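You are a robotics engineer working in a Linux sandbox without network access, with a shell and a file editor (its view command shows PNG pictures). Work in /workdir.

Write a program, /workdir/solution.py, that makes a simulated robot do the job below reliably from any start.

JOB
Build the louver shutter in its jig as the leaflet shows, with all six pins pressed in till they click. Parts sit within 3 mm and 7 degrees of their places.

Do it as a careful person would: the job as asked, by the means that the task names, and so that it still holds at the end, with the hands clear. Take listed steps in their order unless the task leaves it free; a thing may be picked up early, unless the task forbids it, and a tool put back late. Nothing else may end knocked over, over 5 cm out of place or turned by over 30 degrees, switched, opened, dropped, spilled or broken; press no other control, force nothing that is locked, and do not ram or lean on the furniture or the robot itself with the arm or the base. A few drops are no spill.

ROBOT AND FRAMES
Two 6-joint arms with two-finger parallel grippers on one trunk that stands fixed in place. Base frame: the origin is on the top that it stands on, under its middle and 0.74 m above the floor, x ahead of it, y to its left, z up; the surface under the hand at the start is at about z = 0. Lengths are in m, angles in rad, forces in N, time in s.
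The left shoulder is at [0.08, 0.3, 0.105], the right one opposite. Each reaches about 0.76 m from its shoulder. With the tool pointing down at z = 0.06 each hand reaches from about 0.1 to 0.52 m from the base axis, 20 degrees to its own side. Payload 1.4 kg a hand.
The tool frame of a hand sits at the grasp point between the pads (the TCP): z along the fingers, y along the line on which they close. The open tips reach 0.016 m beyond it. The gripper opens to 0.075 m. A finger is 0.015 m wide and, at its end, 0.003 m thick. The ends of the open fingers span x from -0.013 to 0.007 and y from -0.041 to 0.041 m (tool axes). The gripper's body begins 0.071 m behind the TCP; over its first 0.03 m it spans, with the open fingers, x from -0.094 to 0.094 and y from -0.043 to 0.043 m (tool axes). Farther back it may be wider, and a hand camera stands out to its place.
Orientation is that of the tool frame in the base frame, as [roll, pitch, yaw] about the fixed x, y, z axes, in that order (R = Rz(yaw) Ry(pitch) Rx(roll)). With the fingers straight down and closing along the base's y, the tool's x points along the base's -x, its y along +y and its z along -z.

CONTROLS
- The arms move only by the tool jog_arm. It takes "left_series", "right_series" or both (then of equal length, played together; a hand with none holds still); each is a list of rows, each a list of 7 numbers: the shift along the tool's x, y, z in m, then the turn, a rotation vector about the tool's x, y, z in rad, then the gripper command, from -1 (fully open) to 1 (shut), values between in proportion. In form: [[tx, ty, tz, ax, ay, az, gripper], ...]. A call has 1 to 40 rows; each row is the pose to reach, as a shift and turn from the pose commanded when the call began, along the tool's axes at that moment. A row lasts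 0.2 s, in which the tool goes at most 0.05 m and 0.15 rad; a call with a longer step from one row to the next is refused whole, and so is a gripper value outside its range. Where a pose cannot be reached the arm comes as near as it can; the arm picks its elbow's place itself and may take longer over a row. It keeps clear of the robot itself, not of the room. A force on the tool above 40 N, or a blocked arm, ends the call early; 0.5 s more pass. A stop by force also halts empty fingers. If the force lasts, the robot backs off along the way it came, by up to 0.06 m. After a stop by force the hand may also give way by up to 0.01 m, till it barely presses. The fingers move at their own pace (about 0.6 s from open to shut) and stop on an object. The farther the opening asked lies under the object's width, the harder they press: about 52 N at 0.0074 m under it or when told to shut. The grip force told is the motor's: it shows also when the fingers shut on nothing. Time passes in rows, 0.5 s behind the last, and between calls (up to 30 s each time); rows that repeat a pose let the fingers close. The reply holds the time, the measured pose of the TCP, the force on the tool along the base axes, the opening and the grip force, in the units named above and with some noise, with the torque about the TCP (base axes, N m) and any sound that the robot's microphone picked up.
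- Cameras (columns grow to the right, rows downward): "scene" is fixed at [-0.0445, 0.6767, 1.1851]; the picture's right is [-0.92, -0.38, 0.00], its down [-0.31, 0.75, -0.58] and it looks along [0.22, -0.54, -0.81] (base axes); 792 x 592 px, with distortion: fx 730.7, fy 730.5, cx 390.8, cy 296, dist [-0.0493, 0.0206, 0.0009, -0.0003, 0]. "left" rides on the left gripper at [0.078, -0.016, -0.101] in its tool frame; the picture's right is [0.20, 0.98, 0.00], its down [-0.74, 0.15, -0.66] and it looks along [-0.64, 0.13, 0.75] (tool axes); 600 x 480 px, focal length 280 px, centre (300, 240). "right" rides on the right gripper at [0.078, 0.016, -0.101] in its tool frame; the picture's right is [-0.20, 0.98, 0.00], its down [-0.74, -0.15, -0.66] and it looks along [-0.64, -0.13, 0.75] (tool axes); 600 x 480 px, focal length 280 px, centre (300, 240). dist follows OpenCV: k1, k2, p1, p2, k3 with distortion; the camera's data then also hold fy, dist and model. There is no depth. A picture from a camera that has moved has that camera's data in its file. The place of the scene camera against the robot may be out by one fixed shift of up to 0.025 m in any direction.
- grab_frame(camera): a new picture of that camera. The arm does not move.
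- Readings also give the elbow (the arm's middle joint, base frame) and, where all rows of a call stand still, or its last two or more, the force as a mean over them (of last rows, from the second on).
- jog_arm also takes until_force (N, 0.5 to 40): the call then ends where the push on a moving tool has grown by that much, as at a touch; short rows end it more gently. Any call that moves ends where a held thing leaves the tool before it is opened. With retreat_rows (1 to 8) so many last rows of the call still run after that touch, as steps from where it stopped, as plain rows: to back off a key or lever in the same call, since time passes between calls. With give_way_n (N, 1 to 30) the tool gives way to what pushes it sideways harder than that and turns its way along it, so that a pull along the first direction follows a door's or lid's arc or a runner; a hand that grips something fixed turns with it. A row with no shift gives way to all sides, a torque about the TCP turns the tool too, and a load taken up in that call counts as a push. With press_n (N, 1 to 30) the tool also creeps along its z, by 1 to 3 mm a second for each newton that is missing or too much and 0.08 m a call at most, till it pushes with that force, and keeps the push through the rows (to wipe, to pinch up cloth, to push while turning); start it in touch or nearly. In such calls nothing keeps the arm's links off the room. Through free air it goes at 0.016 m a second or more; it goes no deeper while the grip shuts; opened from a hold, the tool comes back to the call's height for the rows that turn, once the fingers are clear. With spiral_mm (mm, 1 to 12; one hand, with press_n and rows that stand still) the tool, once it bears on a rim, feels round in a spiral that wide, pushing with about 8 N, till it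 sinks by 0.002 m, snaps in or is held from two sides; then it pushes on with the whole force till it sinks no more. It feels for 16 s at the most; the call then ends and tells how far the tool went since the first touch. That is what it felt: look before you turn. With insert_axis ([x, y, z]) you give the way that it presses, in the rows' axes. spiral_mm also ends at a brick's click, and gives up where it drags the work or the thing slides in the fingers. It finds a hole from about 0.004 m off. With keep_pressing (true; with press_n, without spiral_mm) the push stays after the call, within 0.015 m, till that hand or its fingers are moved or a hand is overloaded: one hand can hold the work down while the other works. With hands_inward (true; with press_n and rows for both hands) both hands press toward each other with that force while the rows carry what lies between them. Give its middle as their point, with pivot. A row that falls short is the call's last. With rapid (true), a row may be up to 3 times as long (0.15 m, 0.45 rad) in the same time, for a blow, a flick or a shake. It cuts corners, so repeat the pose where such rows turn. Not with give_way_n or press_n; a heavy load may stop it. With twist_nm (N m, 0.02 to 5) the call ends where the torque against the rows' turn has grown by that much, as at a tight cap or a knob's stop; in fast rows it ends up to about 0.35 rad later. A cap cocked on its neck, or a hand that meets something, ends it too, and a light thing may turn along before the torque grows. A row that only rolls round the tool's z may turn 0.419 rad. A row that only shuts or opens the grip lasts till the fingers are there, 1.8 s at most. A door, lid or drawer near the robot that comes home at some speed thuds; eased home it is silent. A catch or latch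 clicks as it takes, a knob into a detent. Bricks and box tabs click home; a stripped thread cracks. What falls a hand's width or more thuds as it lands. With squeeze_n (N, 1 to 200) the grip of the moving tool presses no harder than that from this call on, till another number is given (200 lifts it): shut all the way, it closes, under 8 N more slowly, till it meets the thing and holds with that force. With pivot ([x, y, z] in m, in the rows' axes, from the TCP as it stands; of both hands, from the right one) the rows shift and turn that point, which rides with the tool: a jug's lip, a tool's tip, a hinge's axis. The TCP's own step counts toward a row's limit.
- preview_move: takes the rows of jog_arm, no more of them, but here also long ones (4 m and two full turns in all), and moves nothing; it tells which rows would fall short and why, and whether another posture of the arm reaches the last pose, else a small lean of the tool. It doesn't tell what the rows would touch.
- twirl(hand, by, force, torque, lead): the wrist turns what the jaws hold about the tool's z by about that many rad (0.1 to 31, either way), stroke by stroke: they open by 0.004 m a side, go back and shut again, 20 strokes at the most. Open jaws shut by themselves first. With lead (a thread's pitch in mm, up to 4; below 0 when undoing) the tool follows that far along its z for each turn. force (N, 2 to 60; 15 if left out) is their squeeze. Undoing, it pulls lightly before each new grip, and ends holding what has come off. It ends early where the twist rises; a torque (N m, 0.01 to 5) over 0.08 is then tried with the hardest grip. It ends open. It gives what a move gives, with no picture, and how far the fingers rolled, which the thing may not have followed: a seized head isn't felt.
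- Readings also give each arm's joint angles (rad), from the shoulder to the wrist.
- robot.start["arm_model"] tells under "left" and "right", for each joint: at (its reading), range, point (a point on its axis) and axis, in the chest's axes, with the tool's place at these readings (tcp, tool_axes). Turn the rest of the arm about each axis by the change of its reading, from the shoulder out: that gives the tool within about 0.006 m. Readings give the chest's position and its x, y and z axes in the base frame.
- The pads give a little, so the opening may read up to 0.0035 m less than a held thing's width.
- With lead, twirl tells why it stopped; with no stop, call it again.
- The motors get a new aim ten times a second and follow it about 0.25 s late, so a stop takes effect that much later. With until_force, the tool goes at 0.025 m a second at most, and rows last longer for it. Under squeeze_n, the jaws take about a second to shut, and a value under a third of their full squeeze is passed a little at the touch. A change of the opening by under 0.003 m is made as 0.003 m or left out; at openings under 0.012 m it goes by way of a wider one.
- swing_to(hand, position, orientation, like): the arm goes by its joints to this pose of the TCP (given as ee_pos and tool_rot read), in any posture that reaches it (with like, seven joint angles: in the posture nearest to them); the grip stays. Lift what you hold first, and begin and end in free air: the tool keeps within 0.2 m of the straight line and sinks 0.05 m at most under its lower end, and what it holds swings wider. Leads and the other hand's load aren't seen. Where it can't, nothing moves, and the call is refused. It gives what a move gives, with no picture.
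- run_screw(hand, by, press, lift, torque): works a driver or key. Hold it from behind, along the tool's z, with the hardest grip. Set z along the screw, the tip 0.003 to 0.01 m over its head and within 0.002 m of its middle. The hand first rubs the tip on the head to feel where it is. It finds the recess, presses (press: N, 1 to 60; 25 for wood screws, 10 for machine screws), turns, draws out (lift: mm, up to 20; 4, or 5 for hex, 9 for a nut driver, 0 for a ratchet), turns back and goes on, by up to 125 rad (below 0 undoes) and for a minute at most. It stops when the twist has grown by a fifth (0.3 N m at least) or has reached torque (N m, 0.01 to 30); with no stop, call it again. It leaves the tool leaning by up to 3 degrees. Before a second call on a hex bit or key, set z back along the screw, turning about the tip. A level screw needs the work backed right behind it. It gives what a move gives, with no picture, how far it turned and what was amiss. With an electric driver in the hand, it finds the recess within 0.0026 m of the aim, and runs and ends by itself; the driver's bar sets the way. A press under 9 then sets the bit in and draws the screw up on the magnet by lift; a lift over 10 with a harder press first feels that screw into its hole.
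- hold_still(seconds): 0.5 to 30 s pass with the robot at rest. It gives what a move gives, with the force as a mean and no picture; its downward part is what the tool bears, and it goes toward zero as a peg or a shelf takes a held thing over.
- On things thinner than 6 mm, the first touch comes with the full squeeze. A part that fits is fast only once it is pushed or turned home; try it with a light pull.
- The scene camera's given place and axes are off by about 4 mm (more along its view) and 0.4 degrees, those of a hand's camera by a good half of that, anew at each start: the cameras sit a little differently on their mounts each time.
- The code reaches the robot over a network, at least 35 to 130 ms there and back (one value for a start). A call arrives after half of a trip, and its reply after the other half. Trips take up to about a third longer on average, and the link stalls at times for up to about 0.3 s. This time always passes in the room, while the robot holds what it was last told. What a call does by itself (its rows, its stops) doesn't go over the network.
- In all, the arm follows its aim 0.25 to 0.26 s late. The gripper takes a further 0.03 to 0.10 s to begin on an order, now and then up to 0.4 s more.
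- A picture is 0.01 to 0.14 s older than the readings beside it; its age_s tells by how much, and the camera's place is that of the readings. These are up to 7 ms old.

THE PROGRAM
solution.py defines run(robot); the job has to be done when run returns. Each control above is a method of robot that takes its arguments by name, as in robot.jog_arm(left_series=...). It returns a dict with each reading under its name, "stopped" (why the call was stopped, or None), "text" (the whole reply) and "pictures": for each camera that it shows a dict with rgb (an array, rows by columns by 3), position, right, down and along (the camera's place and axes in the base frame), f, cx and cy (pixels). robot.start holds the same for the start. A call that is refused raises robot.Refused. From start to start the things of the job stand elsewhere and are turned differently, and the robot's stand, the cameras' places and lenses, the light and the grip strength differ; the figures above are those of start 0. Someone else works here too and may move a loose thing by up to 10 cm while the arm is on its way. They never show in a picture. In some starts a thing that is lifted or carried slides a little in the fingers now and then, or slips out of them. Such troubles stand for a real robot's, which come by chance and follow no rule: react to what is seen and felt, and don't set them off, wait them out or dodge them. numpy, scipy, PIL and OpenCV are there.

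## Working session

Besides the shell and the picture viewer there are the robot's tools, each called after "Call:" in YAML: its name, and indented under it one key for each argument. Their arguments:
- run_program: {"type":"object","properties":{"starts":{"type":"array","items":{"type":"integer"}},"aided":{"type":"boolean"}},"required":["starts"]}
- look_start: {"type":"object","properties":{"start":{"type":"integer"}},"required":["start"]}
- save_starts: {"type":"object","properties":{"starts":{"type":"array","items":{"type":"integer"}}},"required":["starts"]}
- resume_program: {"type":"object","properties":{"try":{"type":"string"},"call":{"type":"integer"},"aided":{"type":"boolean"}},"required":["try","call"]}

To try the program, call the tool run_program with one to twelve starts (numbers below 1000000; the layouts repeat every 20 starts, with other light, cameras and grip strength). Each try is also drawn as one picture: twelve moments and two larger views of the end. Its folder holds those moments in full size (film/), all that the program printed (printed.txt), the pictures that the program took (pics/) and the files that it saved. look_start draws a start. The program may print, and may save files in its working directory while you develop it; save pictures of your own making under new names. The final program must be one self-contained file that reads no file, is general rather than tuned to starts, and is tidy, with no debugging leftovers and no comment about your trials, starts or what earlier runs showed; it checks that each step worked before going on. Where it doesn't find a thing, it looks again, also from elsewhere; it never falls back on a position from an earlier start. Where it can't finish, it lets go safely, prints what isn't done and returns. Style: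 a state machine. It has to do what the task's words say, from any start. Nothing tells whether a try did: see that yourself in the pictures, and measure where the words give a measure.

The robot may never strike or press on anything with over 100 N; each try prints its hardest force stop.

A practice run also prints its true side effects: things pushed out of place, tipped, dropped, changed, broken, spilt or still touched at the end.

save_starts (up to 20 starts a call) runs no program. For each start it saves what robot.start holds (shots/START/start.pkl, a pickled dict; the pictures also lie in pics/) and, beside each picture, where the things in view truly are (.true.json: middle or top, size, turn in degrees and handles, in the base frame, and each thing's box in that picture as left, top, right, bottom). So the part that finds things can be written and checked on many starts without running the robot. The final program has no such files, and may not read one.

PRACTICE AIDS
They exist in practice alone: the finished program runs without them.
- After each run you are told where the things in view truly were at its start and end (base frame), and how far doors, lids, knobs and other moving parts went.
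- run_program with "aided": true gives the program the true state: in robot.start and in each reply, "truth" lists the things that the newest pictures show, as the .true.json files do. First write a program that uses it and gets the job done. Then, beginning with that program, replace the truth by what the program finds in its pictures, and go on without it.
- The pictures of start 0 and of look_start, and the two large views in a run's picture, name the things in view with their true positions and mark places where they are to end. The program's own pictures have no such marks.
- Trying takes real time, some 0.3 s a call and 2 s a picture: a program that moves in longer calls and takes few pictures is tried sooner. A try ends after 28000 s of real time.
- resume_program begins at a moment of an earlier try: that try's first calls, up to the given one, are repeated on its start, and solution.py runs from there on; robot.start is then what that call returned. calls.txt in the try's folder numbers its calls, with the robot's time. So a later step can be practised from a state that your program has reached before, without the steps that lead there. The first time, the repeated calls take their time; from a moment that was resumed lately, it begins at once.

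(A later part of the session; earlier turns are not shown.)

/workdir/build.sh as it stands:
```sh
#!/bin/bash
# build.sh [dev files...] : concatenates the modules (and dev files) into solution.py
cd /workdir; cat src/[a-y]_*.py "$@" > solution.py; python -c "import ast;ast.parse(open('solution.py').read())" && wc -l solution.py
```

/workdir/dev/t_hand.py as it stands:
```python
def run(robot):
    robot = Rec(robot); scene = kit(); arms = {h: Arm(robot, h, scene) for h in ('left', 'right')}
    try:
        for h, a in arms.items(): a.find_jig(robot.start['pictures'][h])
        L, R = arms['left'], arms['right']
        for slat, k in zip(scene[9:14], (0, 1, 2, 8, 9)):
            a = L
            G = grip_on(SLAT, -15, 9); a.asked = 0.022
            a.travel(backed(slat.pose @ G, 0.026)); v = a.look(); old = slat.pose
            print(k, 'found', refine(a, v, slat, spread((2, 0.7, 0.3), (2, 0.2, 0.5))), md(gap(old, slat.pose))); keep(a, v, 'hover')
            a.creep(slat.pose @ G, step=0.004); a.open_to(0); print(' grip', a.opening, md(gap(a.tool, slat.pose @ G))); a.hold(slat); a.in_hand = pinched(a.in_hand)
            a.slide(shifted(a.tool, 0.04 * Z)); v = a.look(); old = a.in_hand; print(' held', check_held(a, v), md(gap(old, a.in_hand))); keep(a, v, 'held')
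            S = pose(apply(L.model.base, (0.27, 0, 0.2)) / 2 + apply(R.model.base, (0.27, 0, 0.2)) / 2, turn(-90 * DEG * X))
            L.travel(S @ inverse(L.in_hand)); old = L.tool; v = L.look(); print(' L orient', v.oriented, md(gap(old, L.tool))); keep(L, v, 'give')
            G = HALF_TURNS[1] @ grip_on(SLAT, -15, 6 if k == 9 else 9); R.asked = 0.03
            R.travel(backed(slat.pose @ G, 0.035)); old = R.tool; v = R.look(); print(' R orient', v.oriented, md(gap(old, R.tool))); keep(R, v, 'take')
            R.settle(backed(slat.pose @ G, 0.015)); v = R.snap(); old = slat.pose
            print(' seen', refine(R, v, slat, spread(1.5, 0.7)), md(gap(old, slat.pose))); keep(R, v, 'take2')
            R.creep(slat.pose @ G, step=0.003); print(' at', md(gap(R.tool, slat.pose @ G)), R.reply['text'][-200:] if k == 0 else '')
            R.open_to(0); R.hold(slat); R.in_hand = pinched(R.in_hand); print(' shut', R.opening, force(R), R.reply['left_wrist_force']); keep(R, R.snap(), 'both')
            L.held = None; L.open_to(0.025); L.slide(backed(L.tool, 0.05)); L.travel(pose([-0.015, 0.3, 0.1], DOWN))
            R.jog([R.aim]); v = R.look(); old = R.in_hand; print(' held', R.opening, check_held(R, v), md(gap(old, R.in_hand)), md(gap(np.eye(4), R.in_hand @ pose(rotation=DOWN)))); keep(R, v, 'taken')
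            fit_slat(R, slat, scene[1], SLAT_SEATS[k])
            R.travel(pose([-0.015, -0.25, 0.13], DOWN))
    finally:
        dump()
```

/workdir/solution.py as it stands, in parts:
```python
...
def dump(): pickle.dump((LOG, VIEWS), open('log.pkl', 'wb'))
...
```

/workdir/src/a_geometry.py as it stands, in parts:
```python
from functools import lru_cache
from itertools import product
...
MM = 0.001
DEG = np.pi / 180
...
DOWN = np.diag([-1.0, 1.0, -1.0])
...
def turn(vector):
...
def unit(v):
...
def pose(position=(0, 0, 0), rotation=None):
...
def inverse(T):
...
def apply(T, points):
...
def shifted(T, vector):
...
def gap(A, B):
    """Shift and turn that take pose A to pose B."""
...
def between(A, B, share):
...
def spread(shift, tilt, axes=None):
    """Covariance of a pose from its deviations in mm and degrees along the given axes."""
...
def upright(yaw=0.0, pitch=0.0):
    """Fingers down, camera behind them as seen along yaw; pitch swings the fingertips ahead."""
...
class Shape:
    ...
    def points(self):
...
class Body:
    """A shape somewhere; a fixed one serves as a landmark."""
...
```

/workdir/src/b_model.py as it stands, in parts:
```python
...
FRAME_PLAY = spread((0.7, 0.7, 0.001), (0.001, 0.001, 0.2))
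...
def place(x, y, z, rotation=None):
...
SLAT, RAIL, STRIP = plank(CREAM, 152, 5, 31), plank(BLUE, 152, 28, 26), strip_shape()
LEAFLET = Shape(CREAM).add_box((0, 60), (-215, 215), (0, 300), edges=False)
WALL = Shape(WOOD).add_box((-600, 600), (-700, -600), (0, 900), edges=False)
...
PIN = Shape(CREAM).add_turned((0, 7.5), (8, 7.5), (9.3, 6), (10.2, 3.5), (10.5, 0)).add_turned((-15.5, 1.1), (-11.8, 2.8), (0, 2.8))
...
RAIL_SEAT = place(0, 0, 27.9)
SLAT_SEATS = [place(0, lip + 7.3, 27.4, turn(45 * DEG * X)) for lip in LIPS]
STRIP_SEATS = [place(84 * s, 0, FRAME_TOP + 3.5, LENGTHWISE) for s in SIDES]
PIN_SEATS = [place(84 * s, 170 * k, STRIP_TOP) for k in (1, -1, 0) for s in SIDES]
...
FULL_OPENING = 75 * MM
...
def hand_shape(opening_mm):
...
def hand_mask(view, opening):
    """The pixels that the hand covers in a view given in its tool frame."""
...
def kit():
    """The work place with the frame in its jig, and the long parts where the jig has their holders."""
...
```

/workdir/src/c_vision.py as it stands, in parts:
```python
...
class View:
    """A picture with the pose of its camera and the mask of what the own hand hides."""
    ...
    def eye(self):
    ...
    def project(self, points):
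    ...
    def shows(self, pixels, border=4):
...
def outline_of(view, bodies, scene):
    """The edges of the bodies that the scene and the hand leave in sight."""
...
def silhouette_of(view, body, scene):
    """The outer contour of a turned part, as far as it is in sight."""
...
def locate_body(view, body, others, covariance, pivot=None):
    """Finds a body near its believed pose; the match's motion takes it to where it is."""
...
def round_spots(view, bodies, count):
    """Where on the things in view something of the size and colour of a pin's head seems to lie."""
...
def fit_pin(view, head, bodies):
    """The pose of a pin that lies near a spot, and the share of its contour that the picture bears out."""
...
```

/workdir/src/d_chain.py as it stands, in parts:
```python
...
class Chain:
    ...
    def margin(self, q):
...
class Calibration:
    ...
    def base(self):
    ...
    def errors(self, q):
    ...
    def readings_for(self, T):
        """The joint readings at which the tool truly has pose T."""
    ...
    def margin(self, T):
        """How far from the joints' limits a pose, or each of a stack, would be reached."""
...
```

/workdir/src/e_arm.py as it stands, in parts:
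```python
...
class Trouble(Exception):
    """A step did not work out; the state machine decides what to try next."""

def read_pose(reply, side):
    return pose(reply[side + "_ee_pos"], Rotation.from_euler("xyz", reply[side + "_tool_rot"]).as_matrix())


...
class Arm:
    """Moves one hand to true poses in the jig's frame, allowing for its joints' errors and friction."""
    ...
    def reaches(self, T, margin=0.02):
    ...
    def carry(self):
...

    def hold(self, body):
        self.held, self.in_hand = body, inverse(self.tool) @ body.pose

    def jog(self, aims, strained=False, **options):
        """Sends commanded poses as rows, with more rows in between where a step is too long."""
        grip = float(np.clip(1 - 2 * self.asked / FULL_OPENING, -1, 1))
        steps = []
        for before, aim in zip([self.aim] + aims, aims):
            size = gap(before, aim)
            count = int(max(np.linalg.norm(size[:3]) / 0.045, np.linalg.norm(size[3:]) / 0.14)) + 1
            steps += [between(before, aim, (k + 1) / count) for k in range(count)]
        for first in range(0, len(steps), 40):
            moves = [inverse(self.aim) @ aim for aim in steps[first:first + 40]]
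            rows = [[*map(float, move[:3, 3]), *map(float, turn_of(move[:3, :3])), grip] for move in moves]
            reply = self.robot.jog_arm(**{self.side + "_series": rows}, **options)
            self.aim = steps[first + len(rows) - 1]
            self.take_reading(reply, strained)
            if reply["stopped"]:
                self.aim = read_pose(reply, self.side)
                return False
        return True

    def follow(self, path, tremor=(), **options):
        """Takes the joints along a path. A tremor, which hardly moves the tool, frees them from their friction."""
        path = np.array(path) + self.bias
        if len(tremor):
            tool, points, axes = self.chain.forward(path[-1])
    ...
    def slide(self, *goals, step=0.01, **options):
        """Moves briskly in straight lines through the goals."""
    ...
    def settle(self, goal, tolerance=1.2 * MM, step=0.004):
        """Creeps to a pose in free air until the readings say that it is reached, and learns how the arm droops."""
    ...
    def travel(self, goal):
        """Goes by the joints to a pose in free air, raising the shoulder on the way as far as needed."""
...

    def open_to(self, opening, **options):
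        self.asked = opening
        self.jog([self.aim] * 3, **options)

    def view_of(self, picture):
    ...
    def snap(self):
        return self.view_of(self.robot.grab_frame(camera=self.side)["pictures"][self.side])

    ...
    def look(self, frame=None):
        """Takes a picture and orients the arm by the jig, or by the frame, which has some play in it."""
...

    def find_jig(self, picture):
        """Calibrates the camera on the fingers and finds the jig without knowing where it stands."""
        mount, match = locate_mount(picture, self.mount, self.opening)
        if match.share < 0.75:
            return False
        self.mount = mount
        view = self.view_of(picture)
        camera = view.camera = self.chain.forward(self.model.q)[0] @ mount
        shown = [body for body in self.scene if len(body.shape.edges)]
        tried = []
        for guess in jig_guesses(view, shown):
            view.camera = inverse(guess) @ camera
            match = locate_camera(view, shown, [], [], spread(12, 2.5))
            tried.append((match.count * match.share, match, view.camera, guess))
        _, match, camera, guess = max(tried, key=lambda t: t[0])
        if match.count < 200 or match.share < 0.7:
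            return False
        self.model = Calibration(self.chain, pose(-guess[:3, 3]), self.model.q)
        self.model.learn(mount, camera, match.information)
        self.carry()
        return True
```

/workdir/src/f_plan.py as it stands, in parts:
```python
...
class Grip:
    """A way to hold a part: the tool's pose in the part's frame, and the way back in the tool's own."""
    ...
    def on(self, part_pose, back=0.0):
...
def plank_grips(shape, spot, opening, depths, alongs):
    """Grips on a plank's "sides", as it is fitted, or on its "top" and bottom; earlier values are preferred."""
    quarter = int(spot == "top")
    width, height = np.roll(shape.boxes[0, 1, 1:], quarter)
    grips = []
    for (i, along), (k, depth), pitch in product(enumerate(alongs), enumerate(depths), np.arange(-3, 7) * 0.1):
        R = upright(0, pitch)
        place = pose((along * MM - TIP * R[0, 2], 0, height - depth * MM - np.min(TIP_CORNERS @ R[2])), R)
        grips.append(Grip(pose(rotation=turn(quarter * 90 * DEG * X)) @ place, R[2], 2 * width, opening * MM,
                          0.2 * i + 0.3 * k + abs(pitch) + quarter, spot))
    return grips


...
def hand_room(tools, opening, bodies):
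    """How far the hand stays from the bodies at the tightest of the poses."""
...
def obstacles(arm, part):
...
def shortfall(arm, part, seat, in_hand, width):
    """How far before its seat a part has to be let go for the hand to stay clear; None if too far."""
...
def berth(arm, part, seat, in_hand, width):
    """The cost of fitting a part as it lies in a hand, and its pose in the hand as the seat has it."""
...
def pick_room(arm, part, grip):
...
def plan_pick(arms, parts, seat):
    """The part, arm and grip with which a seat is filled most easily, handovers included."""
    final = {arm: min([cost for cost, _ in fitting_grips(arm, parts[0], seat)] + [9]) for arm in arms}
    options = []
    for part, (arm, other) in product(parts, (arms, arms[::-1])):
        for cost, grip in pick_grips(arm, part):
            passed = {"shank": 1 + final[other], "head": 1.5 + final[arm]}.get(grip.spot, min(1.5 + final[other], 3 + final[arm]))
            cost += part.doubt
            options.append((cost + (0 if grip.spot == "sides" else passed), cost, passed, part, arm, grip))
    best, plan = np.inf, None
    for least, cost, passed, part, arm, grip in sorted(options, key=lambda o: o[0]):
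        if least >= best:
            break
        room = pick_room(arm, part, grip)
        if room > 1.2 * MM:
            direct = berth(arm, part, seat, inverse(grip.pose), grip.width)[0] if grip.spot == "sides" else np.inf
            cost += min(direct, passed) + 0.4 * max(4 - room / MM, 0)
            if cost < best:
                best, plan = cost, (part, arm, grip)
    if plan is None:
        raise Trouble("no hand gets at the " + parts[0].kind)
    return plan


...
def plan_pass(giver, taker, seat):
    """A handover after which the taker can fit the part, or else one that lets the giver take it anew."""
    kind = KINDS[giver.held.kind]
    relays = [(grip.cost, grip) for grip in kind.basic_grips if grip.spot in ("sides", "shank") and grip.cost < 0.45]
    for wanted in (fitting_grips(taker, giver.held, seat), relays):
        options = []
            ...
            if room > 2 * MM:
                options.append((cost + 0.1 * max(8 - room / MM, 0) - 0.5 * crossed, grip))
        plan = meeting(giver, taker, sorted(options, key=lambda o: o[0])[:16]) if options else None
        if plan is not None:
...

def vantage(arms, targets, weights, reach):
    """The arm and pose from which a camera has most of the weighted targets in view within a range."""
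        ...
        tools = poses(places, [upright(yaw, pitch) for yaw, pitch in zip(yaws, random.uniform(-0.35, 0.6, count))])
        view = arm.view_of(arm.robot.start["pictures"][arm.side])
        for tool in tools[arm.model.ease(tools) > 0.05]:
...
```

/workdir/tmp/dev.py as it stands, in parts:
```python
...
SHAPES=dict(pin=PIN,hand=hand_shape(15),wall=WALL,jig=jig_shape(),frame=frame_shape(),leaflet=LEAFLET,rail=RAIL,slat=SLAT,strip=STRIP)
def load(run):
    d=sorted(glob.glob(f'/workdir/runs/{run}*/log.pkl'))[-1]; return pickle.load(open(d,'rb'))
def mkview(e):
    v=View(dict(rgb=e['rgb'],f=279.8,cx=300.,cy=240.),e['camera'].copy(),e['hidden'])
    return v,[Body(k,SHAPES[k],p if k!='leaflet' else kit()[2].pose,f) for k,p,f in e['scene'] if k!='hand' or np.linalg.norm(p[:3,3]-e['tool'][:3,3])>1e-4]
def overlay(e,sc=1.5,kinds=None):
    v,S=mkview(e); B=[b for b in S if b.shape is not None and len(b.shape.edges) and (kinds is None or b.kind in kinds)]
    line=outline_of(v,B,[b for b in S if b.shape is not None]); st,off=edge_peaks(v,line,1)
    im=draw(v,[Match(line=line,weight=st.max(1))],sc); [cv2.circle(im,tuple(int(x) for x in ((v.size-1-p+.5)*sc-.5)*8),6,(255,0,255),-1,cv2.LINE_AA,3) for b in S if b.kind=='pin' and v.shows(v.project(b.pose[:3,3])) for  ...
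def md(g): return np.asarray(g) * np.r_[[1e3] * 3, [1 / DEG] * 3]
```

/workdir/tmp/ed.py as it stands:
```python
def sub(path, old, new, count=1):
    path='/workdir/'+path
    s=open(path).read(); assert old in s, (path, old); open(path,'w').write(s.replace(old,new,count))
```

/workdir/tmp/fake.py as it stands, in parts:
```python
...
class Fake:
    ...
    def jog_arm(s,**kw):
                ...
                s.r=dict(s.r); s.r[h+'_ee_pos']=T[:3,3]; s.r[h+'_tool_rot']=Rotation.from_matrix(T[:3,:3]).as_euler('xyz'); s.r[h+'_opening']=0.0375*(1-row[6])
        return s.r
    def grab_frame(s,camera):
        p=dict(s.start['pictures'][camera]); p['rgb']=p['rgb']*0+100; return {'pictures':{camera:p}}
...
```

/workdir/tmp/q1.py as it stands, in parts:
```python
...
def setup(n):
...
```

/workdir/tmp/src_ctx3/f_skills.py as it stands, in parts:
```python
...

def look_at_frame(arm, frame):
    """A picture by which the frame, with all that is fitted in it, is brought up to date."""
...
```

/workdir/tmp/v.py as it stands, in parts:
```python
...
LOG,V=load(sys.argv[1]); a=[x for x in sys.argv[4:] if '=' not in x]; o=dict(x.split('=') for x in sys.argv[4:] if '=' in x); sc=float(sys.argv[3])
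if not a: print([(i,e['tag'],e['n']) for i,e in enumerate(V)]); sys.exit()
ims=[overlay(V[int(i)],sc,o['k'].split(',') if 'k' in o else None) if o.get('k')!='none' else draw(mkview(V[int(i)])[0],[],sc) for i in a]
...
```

```bash
cd /workdir/tmp; python - <<'E'
from ed import *
sub('src/f_plan.py','0.2 * i + 0.3 * k + abs(pitch) + quarter, spot))','0.2 * i + 0.3 * k + abs(pitch) + 2 * pitch ** 2 + quarter, spot))')
sub('src/f_plan.py','min(1.5 + final[other], 3 + final[arm])','min(1 + final[other], 2 + final[arm])')
sub('src/f_plan.py','cost + 0.1 * max(8 - room / MM, 0) - 0.5 * crossed','cost + 0.5 * max(4.5 - room / MM, 0) + 0.05 * max(10 - room / MM, 0) - 0.5 * crossed')
sub('src/e_arm.py','''def read_pose(''','''class Missing(Trouble):
    """A part is not where it was taken to be."""

    def __init__(self, part):
        super().__init__(f"a {part.kind} is not where it was")
        self.part = part


def read_pose(''')
sub('src/e_arm.py','''    def hold(self, body):
        self.held, self.in_hand = body, inverse(self.tool) @ body.pose
''','''    def hold(self, body, in_hand):
        self.held, self.in_hand = body, in_hand
        self.carry()
''')
sub('src/e_arm.py','''            if reply["stopped"]:
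                self.aim = read_pose(reply, self.side)
                return False
        return True
''','''            if reply["stopped"]:
                self.aim = read_pose(reply, self.side)
            if self.held is not None and self.opening < self.grip.width - 4 * MM:
                part, self.held = self.held, None
                raise Missing(part)
            if reply["stopped"]:
                return False
        return True
''')
sub('src/e_arm.py','''    def open_to(self, opening, **options):
        self.asked = opening
        self.jog([self.aim] * 3, **options)
''','''    def open_to(self, opening):
        self.asked = opening
        self.jog([self.aim] * 3)

    def let_go(self, opening):
        self.held = None
        self.open_to(opening)

    def withdraw(self, distance):
        self.slide(self.tool @ pose(distance * self.grip.away), step=0.006)

    def park(self):
        outward = 1 if self.side == "left" else -1
        goal = pose(apply(self.model.base, (0.24, 0.42 * outward, 0.15)), upright(0.6 * outward))
        if np.linalg.norm(gap(self.tool, goal)[:3]) > 0.03:
            self.travel(goal)
''')
E
cat > ../src/g_skills.py <<'E'


# ---------------------------------------------------------------- skills

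def refine(arm, view, body, covariance, pivot=None, least=0.6):
    """Moves a body to where the view shows it; tells whether it was found."""
    others = [other for other in arm.scene if other is not body]
    if body is arm.held and body.shape.hulls:
        view = copy(view)
        view.hidden = np.zeros_like(view.hidden)
    else:
        others.remove(arm.hand)
    match = locate_body(view, body, others, covariance, pivot)
    found = match.count >= 15 and match.share >= least
    if found:
        body.pose = match.motion @ body.pose
        if body is arm.held:
            arm.hold(body, inverse(arm.tool) @ body.pose)
    return found


def check_held(arm, view, loose=1.0):
    """Measures how the held part lies in the fingers, also if it has slid there."""
    tool = arm.tool
    pivot = arm.held.pose[:3, 3] if arm.held.kind == "pin" else tool[:3, 3]
    for loose, least in ((loose, 0.7), (4, 0.65), (10, 0.65)):
        covariance = spread((2 * min(loose, 4), 0.3, 1.2 * min(loose, 4)), (0.3, 1.5 * loose, 0.3), tool[:3, :3])
        if refine(arm, view, arm.held, covariance, pivot, least):
            return True
    return False


def look_at_frame(arm, frame):
    """A picture by which the frame, with all that is fitted in it, is brought up to date."""
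    view, before = arm.look(frame), frame.pose
    if view.oriented and refine(arm, view, frame, FRAME_PLAY):
        for body in arm.scene:
            if body.fitted:
                body.pose = frame.pose @ inverse(before) @ body.pose
    return view


def squared(in_hand, grip, kind):
    """A part's pose in the hand once the pads have squared it and brought it to the middle."""
    R, middle = in_hand[:3, :3], in_hand[:3, 3]
    if kind == "pin":
        return pose(middle * (1, 0, 1), turn(np.cross(R[:, 2], unit(R[:, 2] * (1, 0, 1)))) @ R)
    face = R @ grip.pose[:3, 1]
    return pose(middle * (1, 0, 1), turn(np.cross(face, Y)) @ R)


def close_on(arm, part, grip):
    """Shuts the fingers and makes sure by their opening that they hold the part."""
    arm.grip = grip
    arm.open_to(0)
    if not -3.5 * MM < arm.opening - grip.width < 1.5 * MM:
        arm.let_go(grip.opening)
        arm.withdraw(0.035)
        raise Trouble(f"the fingers missed the {part.kind}")
    arm.hold(part, squared(inverse(arm.tool) @ part.pose, grip, part.kind))


def sight(arm, part, loose):
    """Looks for a resting part where it is taken to lie, and then a little way round."""
    view = arm.look()
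    for loose, least in ((loose, 0.72), (3, 0.72), (7, 0.75)):
        tilt = (3, 3, 4 * loose) if part.kind == "pin" else (0.6 * loose, 0.3 * loose, 0.6 * loose)
        axes = None if part.kind == "pin" else part.pose[:3, :3]
        covariance = spread((1.5 * loose, 1.5 * loose, 0.3 + 0.2 * loose), 0.01) + spread(0.01, tilt, axes)
        if refine(arm, view, part, covariance, least=least):
            return
    raise Missing(part)


def pick_up(arm, part, grip):
    """Takes a resting part; tells whether it did, which it does not if the part lay otherwise than planned for."""
    planned, arm.asked, arm.grip = part.pose, grip.opening, grip
    arm.travel(grip.on(part.pose, 0.03))
    sight(arm, part, 1.3)
    change = gap(planned, part.pose)
    if np.linalg.norm(change[:3]) + 0.05 * np.linalg.norm(change[3:]) > 12 * MM or pick_room(arm, part, grip) < 0.5 * MM:
        return False
    if part.kind != "rail" and grip.opening - grip.width < 16 * MM:
        arm.settle(grip.on(part.pose, 0.013))
        sight(arm, part, 0.6)
    arm.creep(grip.on(part.pose), step=0.003)
    close_on(arm, part, grip)
    arm.slide(shifted(arm.tool, 0.04 * Z), step=0.006)
    check_held(arm, arm.look())
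    return True


def hand_over(giver, taker, grip, place):
    part = giver.held
    giver.travel(place @ inverse(giver.in_hand))
    check_held(giver, giver.look(), 0.5)
    taker.asked, taker.grip = grip.opening, grip
    taker.travel(grip.on(part.pose, 0.045))
    seen = refine(taker, taker.look(), part, spread(2, 1))
    taker.settle(grip.on(part.pose, 0.016))
    if not refine(taker, taker.snap(), part, spread(1.2 if seen else 3, 0.7)):
        taker.withdraw(0.04)
        raise Trouble(f"the {taker.side} camera does not show the {part.kind} in the other hand")
    taker.creep(grip.on(part.pose), step=0.003)
    close_on(taker, part, grip)
    giver.let_go(giver.grip.opening)
    giver.withdraw(0.045)
    giver.park()
    taker.jog([taker.aim])


class Fitting:
    """Brings what an arm holds to a seat in the frame; offsets are in mm along the seat's axes."""

    def __init__(self, arm, frame, seat):
        self.arm, self.frame, self.seat, self.part = arm, frame, seat, arm.held

    def goal(self, x, y, z, tilt=0.0):
        return self.frame.pose @ self.seat @ place(x, y, z, turn(-tilt * DEG * Y)) @ inverse(self.arm.in_hand)

    def offset(self, point=(0, 0, 0)):
        return apply(inverse(self.frame.pose @ self.seat) @ self.part.pose, np.array(point) * MM) / MM

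    def check(self, loose):
        if not check_held(self.arm, look_at_frame(self.arm, self.frame), loose):
            raise Trouble(f"the {self.part.kind} is not to be seen in the hand")

    def approach(self, x, y, far, near, tilt=0.0):
        self.arm.travel(self.goal(x, y, far, tilt))
        self.check(0.7)
        self.arm.settle(self.goal(x, y, near, tilt))
        self.check(0.4)

    def push(self, *offsets, step=0.0015):
        return self.arm.creep(*(self.goal(*offset) for offset in offsets), step=step, strained=True)

    def back_out(self, height, reason):
        self.arm.slide(self.arm.tool @ pose(height * MM * (self.arm.in_hand[:3, 2])), step=0.004)
        raise Trouble(reason)

    def rail(self):
        self.approach(0, 0, 45, 31)
        self.push((0, 0, 29), (0, 0, 17))
        if self.offset()[2] > 20.5:
            self.back_out(15, "the rail does not enter its pockets")
        self.push((0, 0, -2), step=0.002)
        self.arm.let_go(0.04)
        self.arm.withdraw(0.04)

    def slat(self):
        """The near end goes into its groove first and is drawn against its back; then the far end comes down."""
        short = shortfall(self.arm, self.part, self.frame.pose @ self.seat, self.arm.in_hand, self.arm.grip.width) / MM
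        near = -np.sign(self.arm.in_hand[0, 0])
        self.approach(1.5 * near, -1, 68, 50, 5 * near)
        self.push((1.5 * near, -1, 48, 5 * near), (1.5 * near, -0.8, 33, 5 * near), (-8 * near, -1, 33, 5 * near))
        self.push((-7 * near, -1, max(short, 23)), step=0.001)
        self.check(1.5)
        if max(self.offset((end, 0, 0))[2] for end in (-76, 76)) > 29.5:
            self.back_out(30, "the slat does not enter its grooves")
        if short < 20:
            self.push((0, 0, 20), (0, 0, short), step=0.002)
        self.arm.let_go(0.012)
        self.arm.withdraw(0.03)

    def strip(self):
        """It comes down a little outside and slides in against the frame's end rails."""
        out = np.sign(self.seat[:3, 3] @ self.seat[:3, 1])
        self.approach(0, 3 * out, 25, 9)
        self.push((0, 3 * out, 1), (0, -1.5 * out, 0.5), (0, -1.5 * out, -1), step=0.001)
        self.arm.let_go(0.04)
        self.arm.slide(shifted(self.arm.tool, 0.03 * Z), step=0.005)

    def pin(self):
        self.approach(0, 0, 35, 20)
        self.push((0, 0, 18), (0, 0, 9))
        if self.offset()[2] > 12.5:
            self.back_out(12, "the pin does not enter its hole")
        self.push((0, 0, 2))
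        self.push((0, 0, -3))
        self.arm.let_go(0.022)
        self.arm.withdraw(0.025)
E
sed -i 's/^from functools import lru_cache/from copy import copy\nfrom functools import lru_cache/' ../src/a_geometry.py
cat > ../src/h_machine.py <<'E'


# ---------------------------------------------------------------- the state machine

class Job:
    def __init__(self, kind, seat, name):
        self.kind, self.seat, self.name = kind, seat, name
        self.part, self.done, self.tries = None, False, 0


class Builder:
    """Each state is a method that does one step and returns the next state."""

    TOUR = ((0.3, 0.0, 0.0, 0.0, 0.0), (0.24, 0.45, 0.7, -0.2, 0.0), (0.36, 0.7, -0.5, 0.3, 0.0),
            (0.34, 0.3, 0.2, 0.1, 0.6), (0.4, 0.85, 0.0, 0.75, 0.0), (0.26, 0.1, -0.3, 0.0, -0.45))

    def __init__(self, robot):
        self.robot, self.scene = robot, kit()
        self.frame = self.scene[1]
        self.arms = [Arm(robot, side, self.scene) for side in ("left", "right")]
        self.jobs = [Job("rail", RAIL_SEAT, "middle rail")]
        for kind, seats in (("slat", SLAT_SEATS), ("strip", STRIP_SEATS), ("pin", PIN_SEATS)):
            self.jobs += [Job(kind, seat, f"{kind} {k + 1}") for k, seat in enumerate(seats)]
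        self.job = self.plan = self.trouble = None

    @property
    def seat(self):
        return self.frame.pose @ self.job.seat

    @property
    def holder(self):
        return next((arm for arm in self.arms if arm.held is not None), None)

    def other(self, arm):
        return self.arms[1 - self.arms.index(arm)]

    def loose(self, kind):
        return [body for body in self.scene if body.kind == kind and not body.fitted]

    def run(self, state):
        while state is not None:
            try:
                state = state()
            except (Trouble, self.robot.Refused) as trouble:
                self.trouble, state = trouble, self.recover

    def find_jig(self):
        for arm in self.arms:
            if not arm.find_jig(self.robot.start["pictures"][arm.side]):
                raise Trouble("the jig is not to be seen")
        return self.calibrate

    def calibrate(self):
        """Each arm looks at the jig from a few postures, well above it, and learns its own errors."""
        for arm, inward in zip(self.arms, (-1, 1)):
            for radius, bearing, roll, pitch, lean in self.TOUR:
                R = turn(inward * bearing * Z)
                T = pose(arm.chain.points[0] * (1, 1, 0) + radius * R[:, 0] + 0.15 * Z,
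                         R @ turn(inward * lean * X) @ upright(inward * roll, pitch))
                arm.travel(arm.model.base @ T)
                arm.look()
            arm.park()
        return self.choose

    def choose(self):
        self.job = next((job for job in self.jobs if not job.done), None)
        if self.job is None:
            return self.finish
        parts = self.loose(self.job.kind)
        if not parts:
            return self.search
        self.plan = plan_pick(self.arms, parts if self.job.kind == "pin" else parts[:1], self.seat)
        return self.fetch

    def search(self):
        grid = np.array(list(product(np.arange(-0.14, 0.3, 0.02), np.arange(-0.54, -0.18, 0.02), [0.02])))
        weights = np.ones(len(grid))
        for _ in range(8):
            arm, tool = vantage(self.arms, grid, weights, 0.27)
            self.other(arm).park()
            arm.asked = FULL_OPENING
            arm.travel(tool)
            view = arm.look()
            weights[view.shows(view.project(grid), 20) & (np.linalg.norm(grid - view.eye, axis=1) < 0.27)] *= 0.15
            around = obstacles(arm, None)
            for head in round_spots(view, around, 10):
                share, found = fit_pin(view, head, around)
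                if share > 0.7 and all(np.linalg.norm(found[:3, 3] - pin.pose[:3, 3]) > 12 * MM for pin in self.scene if pin.kind == "pin"):
                    self.scene.append(Body("pin", PIN, found))
                    self.scene[-1].doubt = 10 * max(0.9 - share, 0)
            if sum(pin.doubt < 0.8 for pin in self.scene if pin.kind == "pin") >= 6:
                break
        return self.choose

    def fetch(self):
        part, arm, grip = self.plan
        self.other(arm).park()
        return self.route if pick_up(arm, part, grip) else self.choose

    def route(self):
        arm = self.holder
        in_hand = berth(arm, arm.held, self.seat, arm.in_hand, arm.grip.width)[1]
        if in_hand is not None:
            arm.hold(arm.held, in_hand)
            return self.fit
        self.plan = plan_pass(arm, self.other(arm), self.seat)
        if self.plan is None:
            raise Trouble("no handover")
        return self.hand_over

    def hand_over(self):
        giver = self.holder
        self.other(giver).park()
        hand_over(giver, self.other(giver), *self.plan)
        return self.route

    def fit(self):
        arm = self.holder
        self.job.part = arm.held
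        getattr(Fitting(arm, self.frame, self.job.seat), self.job.kind)()
        self.job.part.fitted = True
        self.plan = arm
        return self.check

    def check(self):
        arm, part = self.plan, self.job.part
        if self.job.kind == "slat":
            for lean, back in ((15, 0.02), (35, 0.04)):
                T = pose(self.seat[:3, 3] + (-0.015, -back, 0.075), turn(lean * DEG * X) @ DOWN)
                if arm.reaches(T):
                    arm.travel(T)
                    break
            part.pose = between(part.pose, self.seat, 0.6)
        view = look_at_frame(arm, self.frame)
        refine(arm, view, part, spread((1, 1, 6 if self.job.kind == "slat" else 2), 1, self.seat[:3, :3]))
        self.job.done = True
        return self.choose

    def recover(self):
        print("trouble:", self.trouble)
        self.job.tries += 1
        if self.job.tries > 3:
            return None
        if isinstance(self.trouble, Missing):
            if self.trouble.part.kind != "pin":
                return None
            self.scene.remove(self.trouble.part)
        return self.choose if self.holder is None else self.route

    def finish(self):
        for arm in self.arms:
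            arm.park()


def run(robot):
    builder = Builder(robot)
    builder.run(builder.find_jig)
E
cat > ../dev/rec.py <<'E'

# ---- development recorder
import pickle, time, sys, traceback
np.set_printoptions(precision=2, suppress=True, linewidth=200)
LOG, VIEWS, SAVES, OUT = [], [], {}, open('log.txt', 'w')
def md(g): return np.asarray(g) * np.r_[[1e3] * 3, [1 / DEG] * 3]
def fm(v, p=1): return '[' + ' '.join('%.*f' % (p, x) for x in v) + ']'
def note(*a): print(REC.n, *a, file=OUT, flush=True)
class Rec:
    def __init__(self, robot):
        self.r, self.start, self.n, self.Refused, self.t = robot, robot.start, 0, robot.Refused, 0
    def __getattr__(self, name):
        def call(**kw):
            self.n += 1
            out = getattr(self.r, name)(**kw)
            if name != 'grab_frame':
                self.t = out['t']
                LOG.append(('call', self.n, name, kw, {k: v for k, v in out.items() if k != 'pictures'}))
                extra = [l for l in out['text'].split('\n') if not l.startswith(('t:', 'left', 'right', 'chest'))]
                if extra: note('   TEXT', extra)
            elif out.get('truth'):
                LOG.append(('pic', self.n, kw['camera'], out.get('truth')))
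            return out
        return call
def callers(): return '<'.join(f.name for f in traceback.extract_stack()[::-1] if not f.name.startswith('w_') and f.name not in ('callers', 'look', 'snap', 'look_at_frame'))[:28].split('<run')[0]
def record(arm, view):
    VIEWS[-1].update(camera=view.camera.copy(), tool=arm.tool, opening=arm.opening, mount=arm.mount, scene=[(b.kind, b.pose.copy(), b.fixed) for b in arm.scene], hands=[b.shape.boxes[0, :, 1] for b in arm.scene if b.kind == 'hand'])
def patch():
    global refine, locate_body, locate_camera
    snap, orient, creep, refine0, lb, lc = Arm.snap, Arm.orient, Arm.creep, refine, locate_body, locate_camera
    last = {}
    def w_snap(arm):
        view = snap(arm); VIEWS.append(dict(tag=callers(), n=REC.n, h=arm.side, f=view.focal)); record(arm, view); return view
    def w_lb(*a, **k): last['m'] = lb(*a, **k); return last['m']
    def w_lc(*a, **k): last['m'] = lc(*a, **k); return last['m']
    def w_orient(arm, view, *a):
        old = arm.tool; ok = orient(arm, view, *a); record(arm, view); m = last['m']
        note('  ', arm.side[0], VIEWS[-1]['tag'], 'orient', 'ok' if ok else 'FAILED', m.count, '%.2f' % m.share, fm(md(gap(old, arm.tool)))); return ok
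    def w_refine(arm, view, body, *a, **k):
        old = body.pose; ok = refine0(arm, view, body, *a, **k); record(arm, view); m = last['m']; g = gap(old, m.motion @ old)
        if body is arm.held or body.kind == 'pin' and body.pose[2, 3] > 0.08: R = arm.tool[:3, :3]; g = np.r_[g[:3] @ R, g[3:] @ R]
        if body.kind != 'frame' or not ok: note('     ', body.kind, 'held' if body is arm.held else 'at ' + fm(body.pose[:3, 3] / MM), 'ok' if ok else 'FAILED', m.count, '%.2f' % m.share, fm(md(g)))
        return ok
    def w_creep(arm, *goals, **k):
        ok = creep(arm, *goals, **k); note('  ', arm.side[0], callers(), 'miss', fm(md(gap(goals[-1], arm.tool))), 'F', fm(arm.reply[arm.side + '_wrist_force']), arm.opening); return ok
    Arm.snap, Arm.orient, Arm.creep, refine, locate_body, locate_camera = w_snap, w_orient, w_creep, w_refine, w_lb, w_lc
def freeze(b, state):
    ix = lambda x: None if x is None else b.scene.index(x)
    return dict(state=state, scene=[(x.kind, {k: v for k, v in vars(x).items() if k != 'shape'}) for x in b.scene],
                arms=[dict(aim=a.aim, mount=a.mount, bias=a.bias.copy(), asked=a.asked, opening=a.opening, in_hand=a.in_hand, held=ix(a.held), grip=a.grip and vars(a.grip),
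                           model={k: np.copy(v) for k, v in vars(a.model).items() if k != 'chain'}) for a in b.arms],
                jobs=[dict(vars(j), part=ix(j.part) if j.part in b.scene else None) for j in b.jobs], job=b.jobs.index(b.job) if b.job else None)
def thaw(b, s):
    shapes = dict(pin=PIN, jig=b.scene[0].shape, frame=b.frame.shape, leaflet=LEAFLET, wall=WALL, rail=RAIL, slat=SLAT, strip=STRIP, hand=hand_shape(75))
    b.scene[:] = [Body(k, shapes[k]) for k, _ in s['scene']]
    for x, (_, v) in zip(b.scene, s['scene']): vars(x).update(v)
    b.frame = b.scene[1]
    for a, v, hand in zip(b.arms, s['arms'], [x for x in b.scene if x.kind == 'hand']):
        vars(a.model).update(v['model']); vars(a).update({k: x for k, x in v.items() if k not in ('model', 'held', 'grip')}); a.hand = hand
        a.held = None if v['held'] is None else b.scene[v['held']]
        if v['grip']: a.grip = Grip(*[None] * 6); vars(a.grip).update(v['grip'])
        a.carry()
    b.jobs = [Job(j['kind'], j['seat'], j['name']) for j in s['jobs']]
    for j, v in zip(b.jobs, s['jobs']): vars(j).update(v, part=None if v['part'] is None else b.scene[v['part']])
    b.job = None if s['job'] is None else b.jobs[s['job']]
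RESUME = None
def tweak(b): pass
def run(robot):
    global REC
    REC = Rec(robot); patch()
    if RESUME: REC.start = RESUME['start']; REC.n = RESUME['n']
    b = Builder(REC); tweak(b)
    def wrap(name, f):
        def w_state():
            note('%s t=%.0f cpu=%.0f' % (name.upper(), REC.t, time.process_time()), b.job.name if b.job else '', b.trouble if name == 'recover' else '')
            if name in ('choose', 'route', 'search', 'press', 'inspect'): SAVES[REC.n] = freeze(b, name)
            if name == 'fetch': note('  plan', b.plan[1].side, b.plan[2].spot, '%.2f' % b.plan[2].cost, fm(b.plan[0].pose[:3, 3] / MM), fm(b.plan[2].on(b.plan[0].pose)[:3, 2], 2))
            if name == 'hand_over': note('  plan', b.plan[0].spot, '%.2f' % b.plan[0].cost, fm(b.plan[1][:3, 3] / MM), fm(b.plan[0].on(b.plan[1])[:3, 2], 2))
            nxt = f()
            if name == 'check' and b.job.part: note('  OFF', b.job.name, fm(md(gap(np.eye(4), inverse(b.seat) @ b.job.part.pose))))
            return nxt
        return w_state
    for name in STATES:
        if hasattr(b, name): setattr(b, name, wrap(name, getattr(b, name)))
    try:
        if RESUME: thaw(b, RESUME['save']); tweak(b)
        b.run(getattr(b, RESUME['save']['state'] if RESUME else 'find_jig'))
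    except Exception:
        note(traceback.format_exc()); raise
    finally:
        pickle.dump((LOG, VIEWS, SAVES, REC.start), open('log.pkl', 'wb'))
STATES = 'find_jig calibrate choose search fetch route hand_over fit check recover finish press mend inspect put_down give_up'.split()
E
cat > ../dev/t_pins.py <<'E'
def tweak(b): b.jobs = [j for j in b.jobs if j.kind in ('strip', 'pin')][:5]
E
cat > dev.py.new <<'E'
E
python - <<'E'
from ed import *
sub('tmp/dev.py','''    d=sorted(glob.glob(f'/workdir/runs/{run}*/log.pkl'))[-1]; return pickle.load(open(d,'rb'))
def mkview(e):
    v=View(dict(rgb=e['rgb'],f=279.8,cx=300.,cy=240.),e['camera'].copy(),e['hidden'])
    return v,[Body(k,SHAPES[k],p if k!='leaflet' else kit()[2].pose,f) for k,p,f in e['scene'] if k!='hand' or np.linalg.norm(p[:3,3]-e['tool'][:3,3])>1e-4]
''','''    d=sorted(glob.glob(f'/workdir/runs/{run}*/log.pkl'))[-1]; L=pickle.load(open(d,'rb'))
    for e in L[1]: e['dir']=d[:-7]
    return L[0],{e['n']:e for e in L[1]}
def mkview(e):
    rgb=cv2.imread(e['dir']+'pics/%03d_%s.png'%(e['n']+1,e['h']))[:,:,::-1]
    v=View(dict(rgb=rgb,f=e['f'],cx=300.,cy=240.),e['mount']); v.hidden=hand_mask(v,e['opening']); v.camera=e['camera'].copy()
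    return v,[Body(k,SHAPES[k],p,f) for k,p,f in e['scene'] if k!='hand' or np.linalg.norm(p[:3,3]-e['tool'][:3,3])>1e-4]
''')
sub('tmp/dev.py',"for p in silhouette_of(v,b,[]).pixels]","for p in silhouette_of(w,b,[]).pixels]")
sub('tmp/dev.py',"if b.kind=='pin' and v.shows(v.project(b.pose[:3,3]))","if b.kind=='pin' and w.shows(v.project(b.pose[:3,3]))")
sub('tmp/dev.py',"    line=outline_of(v,B,","    w=copy(v); w.hidden=v.hidden&False; line=outline_of(v,B,")
sub('tmp/v.py',"[(i,e['tag'],e['n']) for i,e in enumerate(V)]","[(e['tag'],e['n']) for e in V.values()]")
sub('tmp/fake.py',"        return s.r\n","        s.r=dict(s.r,text='',stopped=None); return s.r\n")
E
rm dev.py.new; cd ..; ./build.sh dev/rec.py dev/t_pins.py; cd tmp; export OMP_NUM_THREADS=1; python fake.py 1; cat log.txt | head -40
```

```text
1736 solution.py
trouble: a pose is out of reach
0 FIND_JIG t=0 cpu=0  
0 CALIBRATE t=0 cpu=2  
1    TEXT ['']
2    l calibrate orient FAILED 0 0.00 [0.0 0.0 0.0 0.0 0.0 0.0]
2    l calibrate orient FAILED 0 0.00 [0.0 0.0 0.0 0.0 0.0 0.0]
2 RECOVER t=0 cpu=3  a pose is out of reach
2 Traceback (most recent call last):
  File "solution.py", line 1730, in run
    b.run(getattr(b, RESUME['save']['state'] if RESUME else 'find_jig'))
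    ~~~~~^^^^^^^^^^^^^^^^^^^^^^^^^^^^^^^^^^^^^^^^^^^^^^^^^^^^^^^^^^^^^^^
  File "solution.py", line 1529, in run
    state = state()
  File "solution.py", line 1722, in w_state
    nxt = f()
  File "solution.py", line 1627, in recover
    self.job.tries += 1
    ^^^^^^^^^^^^^^
AttributeError: 'NoneType' object has no attribute 'tries'
Traceback (most recent call last):
  File "/workdir/tmp/fake.py", line 16, in <module>
    ns['run'](Fake(int(sys.argv[1])))
    ~~~~~~~~~^^^^^^^^^^^^^^^^^^^^^^^^
  File "solution.py", line 1730, in run
    b.run(getattr(b, RESUME['save']['state'] if RESUME else 'find_jig'))
    ~~~~~^^^^^^^^^^^^^^^^^^^^^^^^^^^^^^^^^^^^^^^^^^^^^^^^^^^^^^^^^^^^^^^
  File "solution.py", line 1529, in run
    state = state()
  File "solution.py", line 1722, in w_state
    nxt = f()
  File "solution.py", line 1627, in recover
    self.job.tries += 1
    ^^^^^^^^^^^^^^
AttributeError: 'NoneType' object has no attribute 'tries'
```

```bash
cd /workdir/tmp; export OMP_NUM_THREADS=1; cat > q2.py <<'E'
from q1 import *
r,S,arms=setup(1)
for arm,inward in zip(arms,(-1,1)):
  print(arm.side, arm.chain.points[0], arm.chain.limits.T)
  for radius,bearing,roll,pitch,lean in eval(sys.argv[1]):
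    R = turn(inward * bearing * Z)
    T = arm.model.base@pose(arm.chain.points[0] * (1, 1, 0) + radius * R[:, 0] + 0.13 * Z, R @ turn(inward * lean * X) @ upright(inward * roll, pitch))
    print(T[:3,3],'%.2f'%arm.model.margin(T),arm.model.readings_for(T),'room %.0f'%(1e3*hand_room([T],0.075,obstacles(arm,None))))
E
python q2.py "((0.3, 0.0, 0.0, 0.05, 0.0), (0.24, 0.45, 0.7, 0.0, 0.0), (0.36, 0.7, -0.5, 0.3, 0.0),(0.34, 0.3, 0.2, 0.2, 0.6), (0.42, 0.85, 0.0, 0.75, 0.0), (0.28, 0.1, -0.3, 0.1, -0.45))"
```

```text
left [0.06  0.3   0.064] [[-2.583 -1.536  0.035 -1.536  0.035 -2.059]
 [ 3.019  2.059  3.054  1.536  3.107  2.059]]
[0.076 0.255 0.13 ] 0.21 [-0.     0.229  1.542  1.321  1.571 -0.   ] room 40
[-0.008  0.151  0.13 ] 0.20 [ 0.553  0.011  1.794  1.336  1.571 -0.597] room 40
[0.051 0.023 0.13 ] 0.42 [0.71  0.239 1.525 1.114 1.715 0.49 ] room 40
[0.101 0.155 0.13 ] 0.28 [ 0.034  0.337  1.503  1.259  0.907 -0.39 ] room 40
[ 0.053 -0.061  0.13 ] 1.08 [0.85  0.069 1.871 0.451 1.571 0.   ] room 40
[0.055 0.227 0.13 ] 0.22 [0.315 0.157 1.674 1.315 2.059 0.494] room 40
right [ 0.06  -0.3    0.064] [[-2.583 -1.536  0.035 -1.536  0.035 -2.059]
 [ 3.019  2.059  3.054  1.536  3.107  2.059]]
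[ 0.076 -0.345  0.13 ] 0.21 [-0.     0.229  1.542  1.321  1.571 -0.   ] room 40
[-0.008 -0.241  0.13 ] 0.20 [ 0.553  0.011  1.794  1.336  1.571 -0.597] room 40
[ 0.051 -0.113  0.13 ] 0.42 [0.71  0.239 1.525 1.114 1.715 0.49 ] room 40
[ 0.101 -0.245  0.13 ] 0.28 [ 0.034  0.337  1.503  1.259  0.906 -0.39 ] room 40
[ 0.053 -0.029  0.13 ] 1.08 [0.85  0.069 1.871 0.452 1.571 0.   ] room 40
[ 0.055 -0.317  0.13 ] 0.22 [0.315 0.157 1.674 1.315 2.059 0.494] room 40
```

```bash
cd /workdir/tmp; python - <<'E'
from ed import *
sub('src/h_machine.py','''    TOUR = ((0.3, 0.0, 0.0, 0.0, 0.0), (0.24, 0.45, 0.7, -0.2, 0.0), (0.36, 0.7, -0.5, 0.3, 0.0),
            (0.34, 0.3, 0.2, 0.1, 0.6), (0.4, 0.85, 0.0, 0.75, 0.0), (0.26, 0.1, -0.3, 0.0, -0.45))
''','''    TOUR = ((0.3, 0.0, 0.0, 0.05, 0.0), (0.24, 0.45, 0.7, 0.0, 0.0), (0.36, 0.7, -0.5, 0.3, 0.0),
            (0.42, 0.85, 0.0, 0.75, 0.0), (0.34, 0.3, 0.2, 0.2, 0.6), (0.28, 0.1, -0.3, 0.1, -0.45))
''')
sub('src/h_machine.py','radius * R[:, 0] + 0.15 * Z','radius * R[:, 0] + 0.14 * Z')
sub('src/h_machine.py','''        self.job.tries += 1
        if self.job.tries > 3:
''','''        if self.job is None:
            return None
        self.job.tries += 1
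        if self.job.tries > 3:
''')
sub('src/e_arm.py','(0.24, 0.42 * outward, 0.15)), upright(0.6 * outward))','(0.25, 0.41 * outward, 0.14)), upright(0.55 * outward, 0.15))')
sub('dev/rec.py',"if not l.startswith(","if l and not l.startswith(")
E
cd ..; ./build.sh dev/rec.py dev/t_pins.py; cd tmp; export OMP_NUM_THREADS=1; python fake.py 1; grep -v FAILED log.txt | head -40
```

```text
1738 solution.py
trouble: a strip is not where it was
0 FIND_JIG t=0 cpu=0  
0 CALIBRATE t=0 cpu=2  
26 CHOOSE t=0 cpu=5  
26 FETCH t=0 cpu=5 strip 1 
26   plan left sides 0.72 [147.0 0.0 27.4] [-0.00 -0.39 -0.92]
28 RECOVER t=0 cpu=5 strip 1 a strip is not where it was
```

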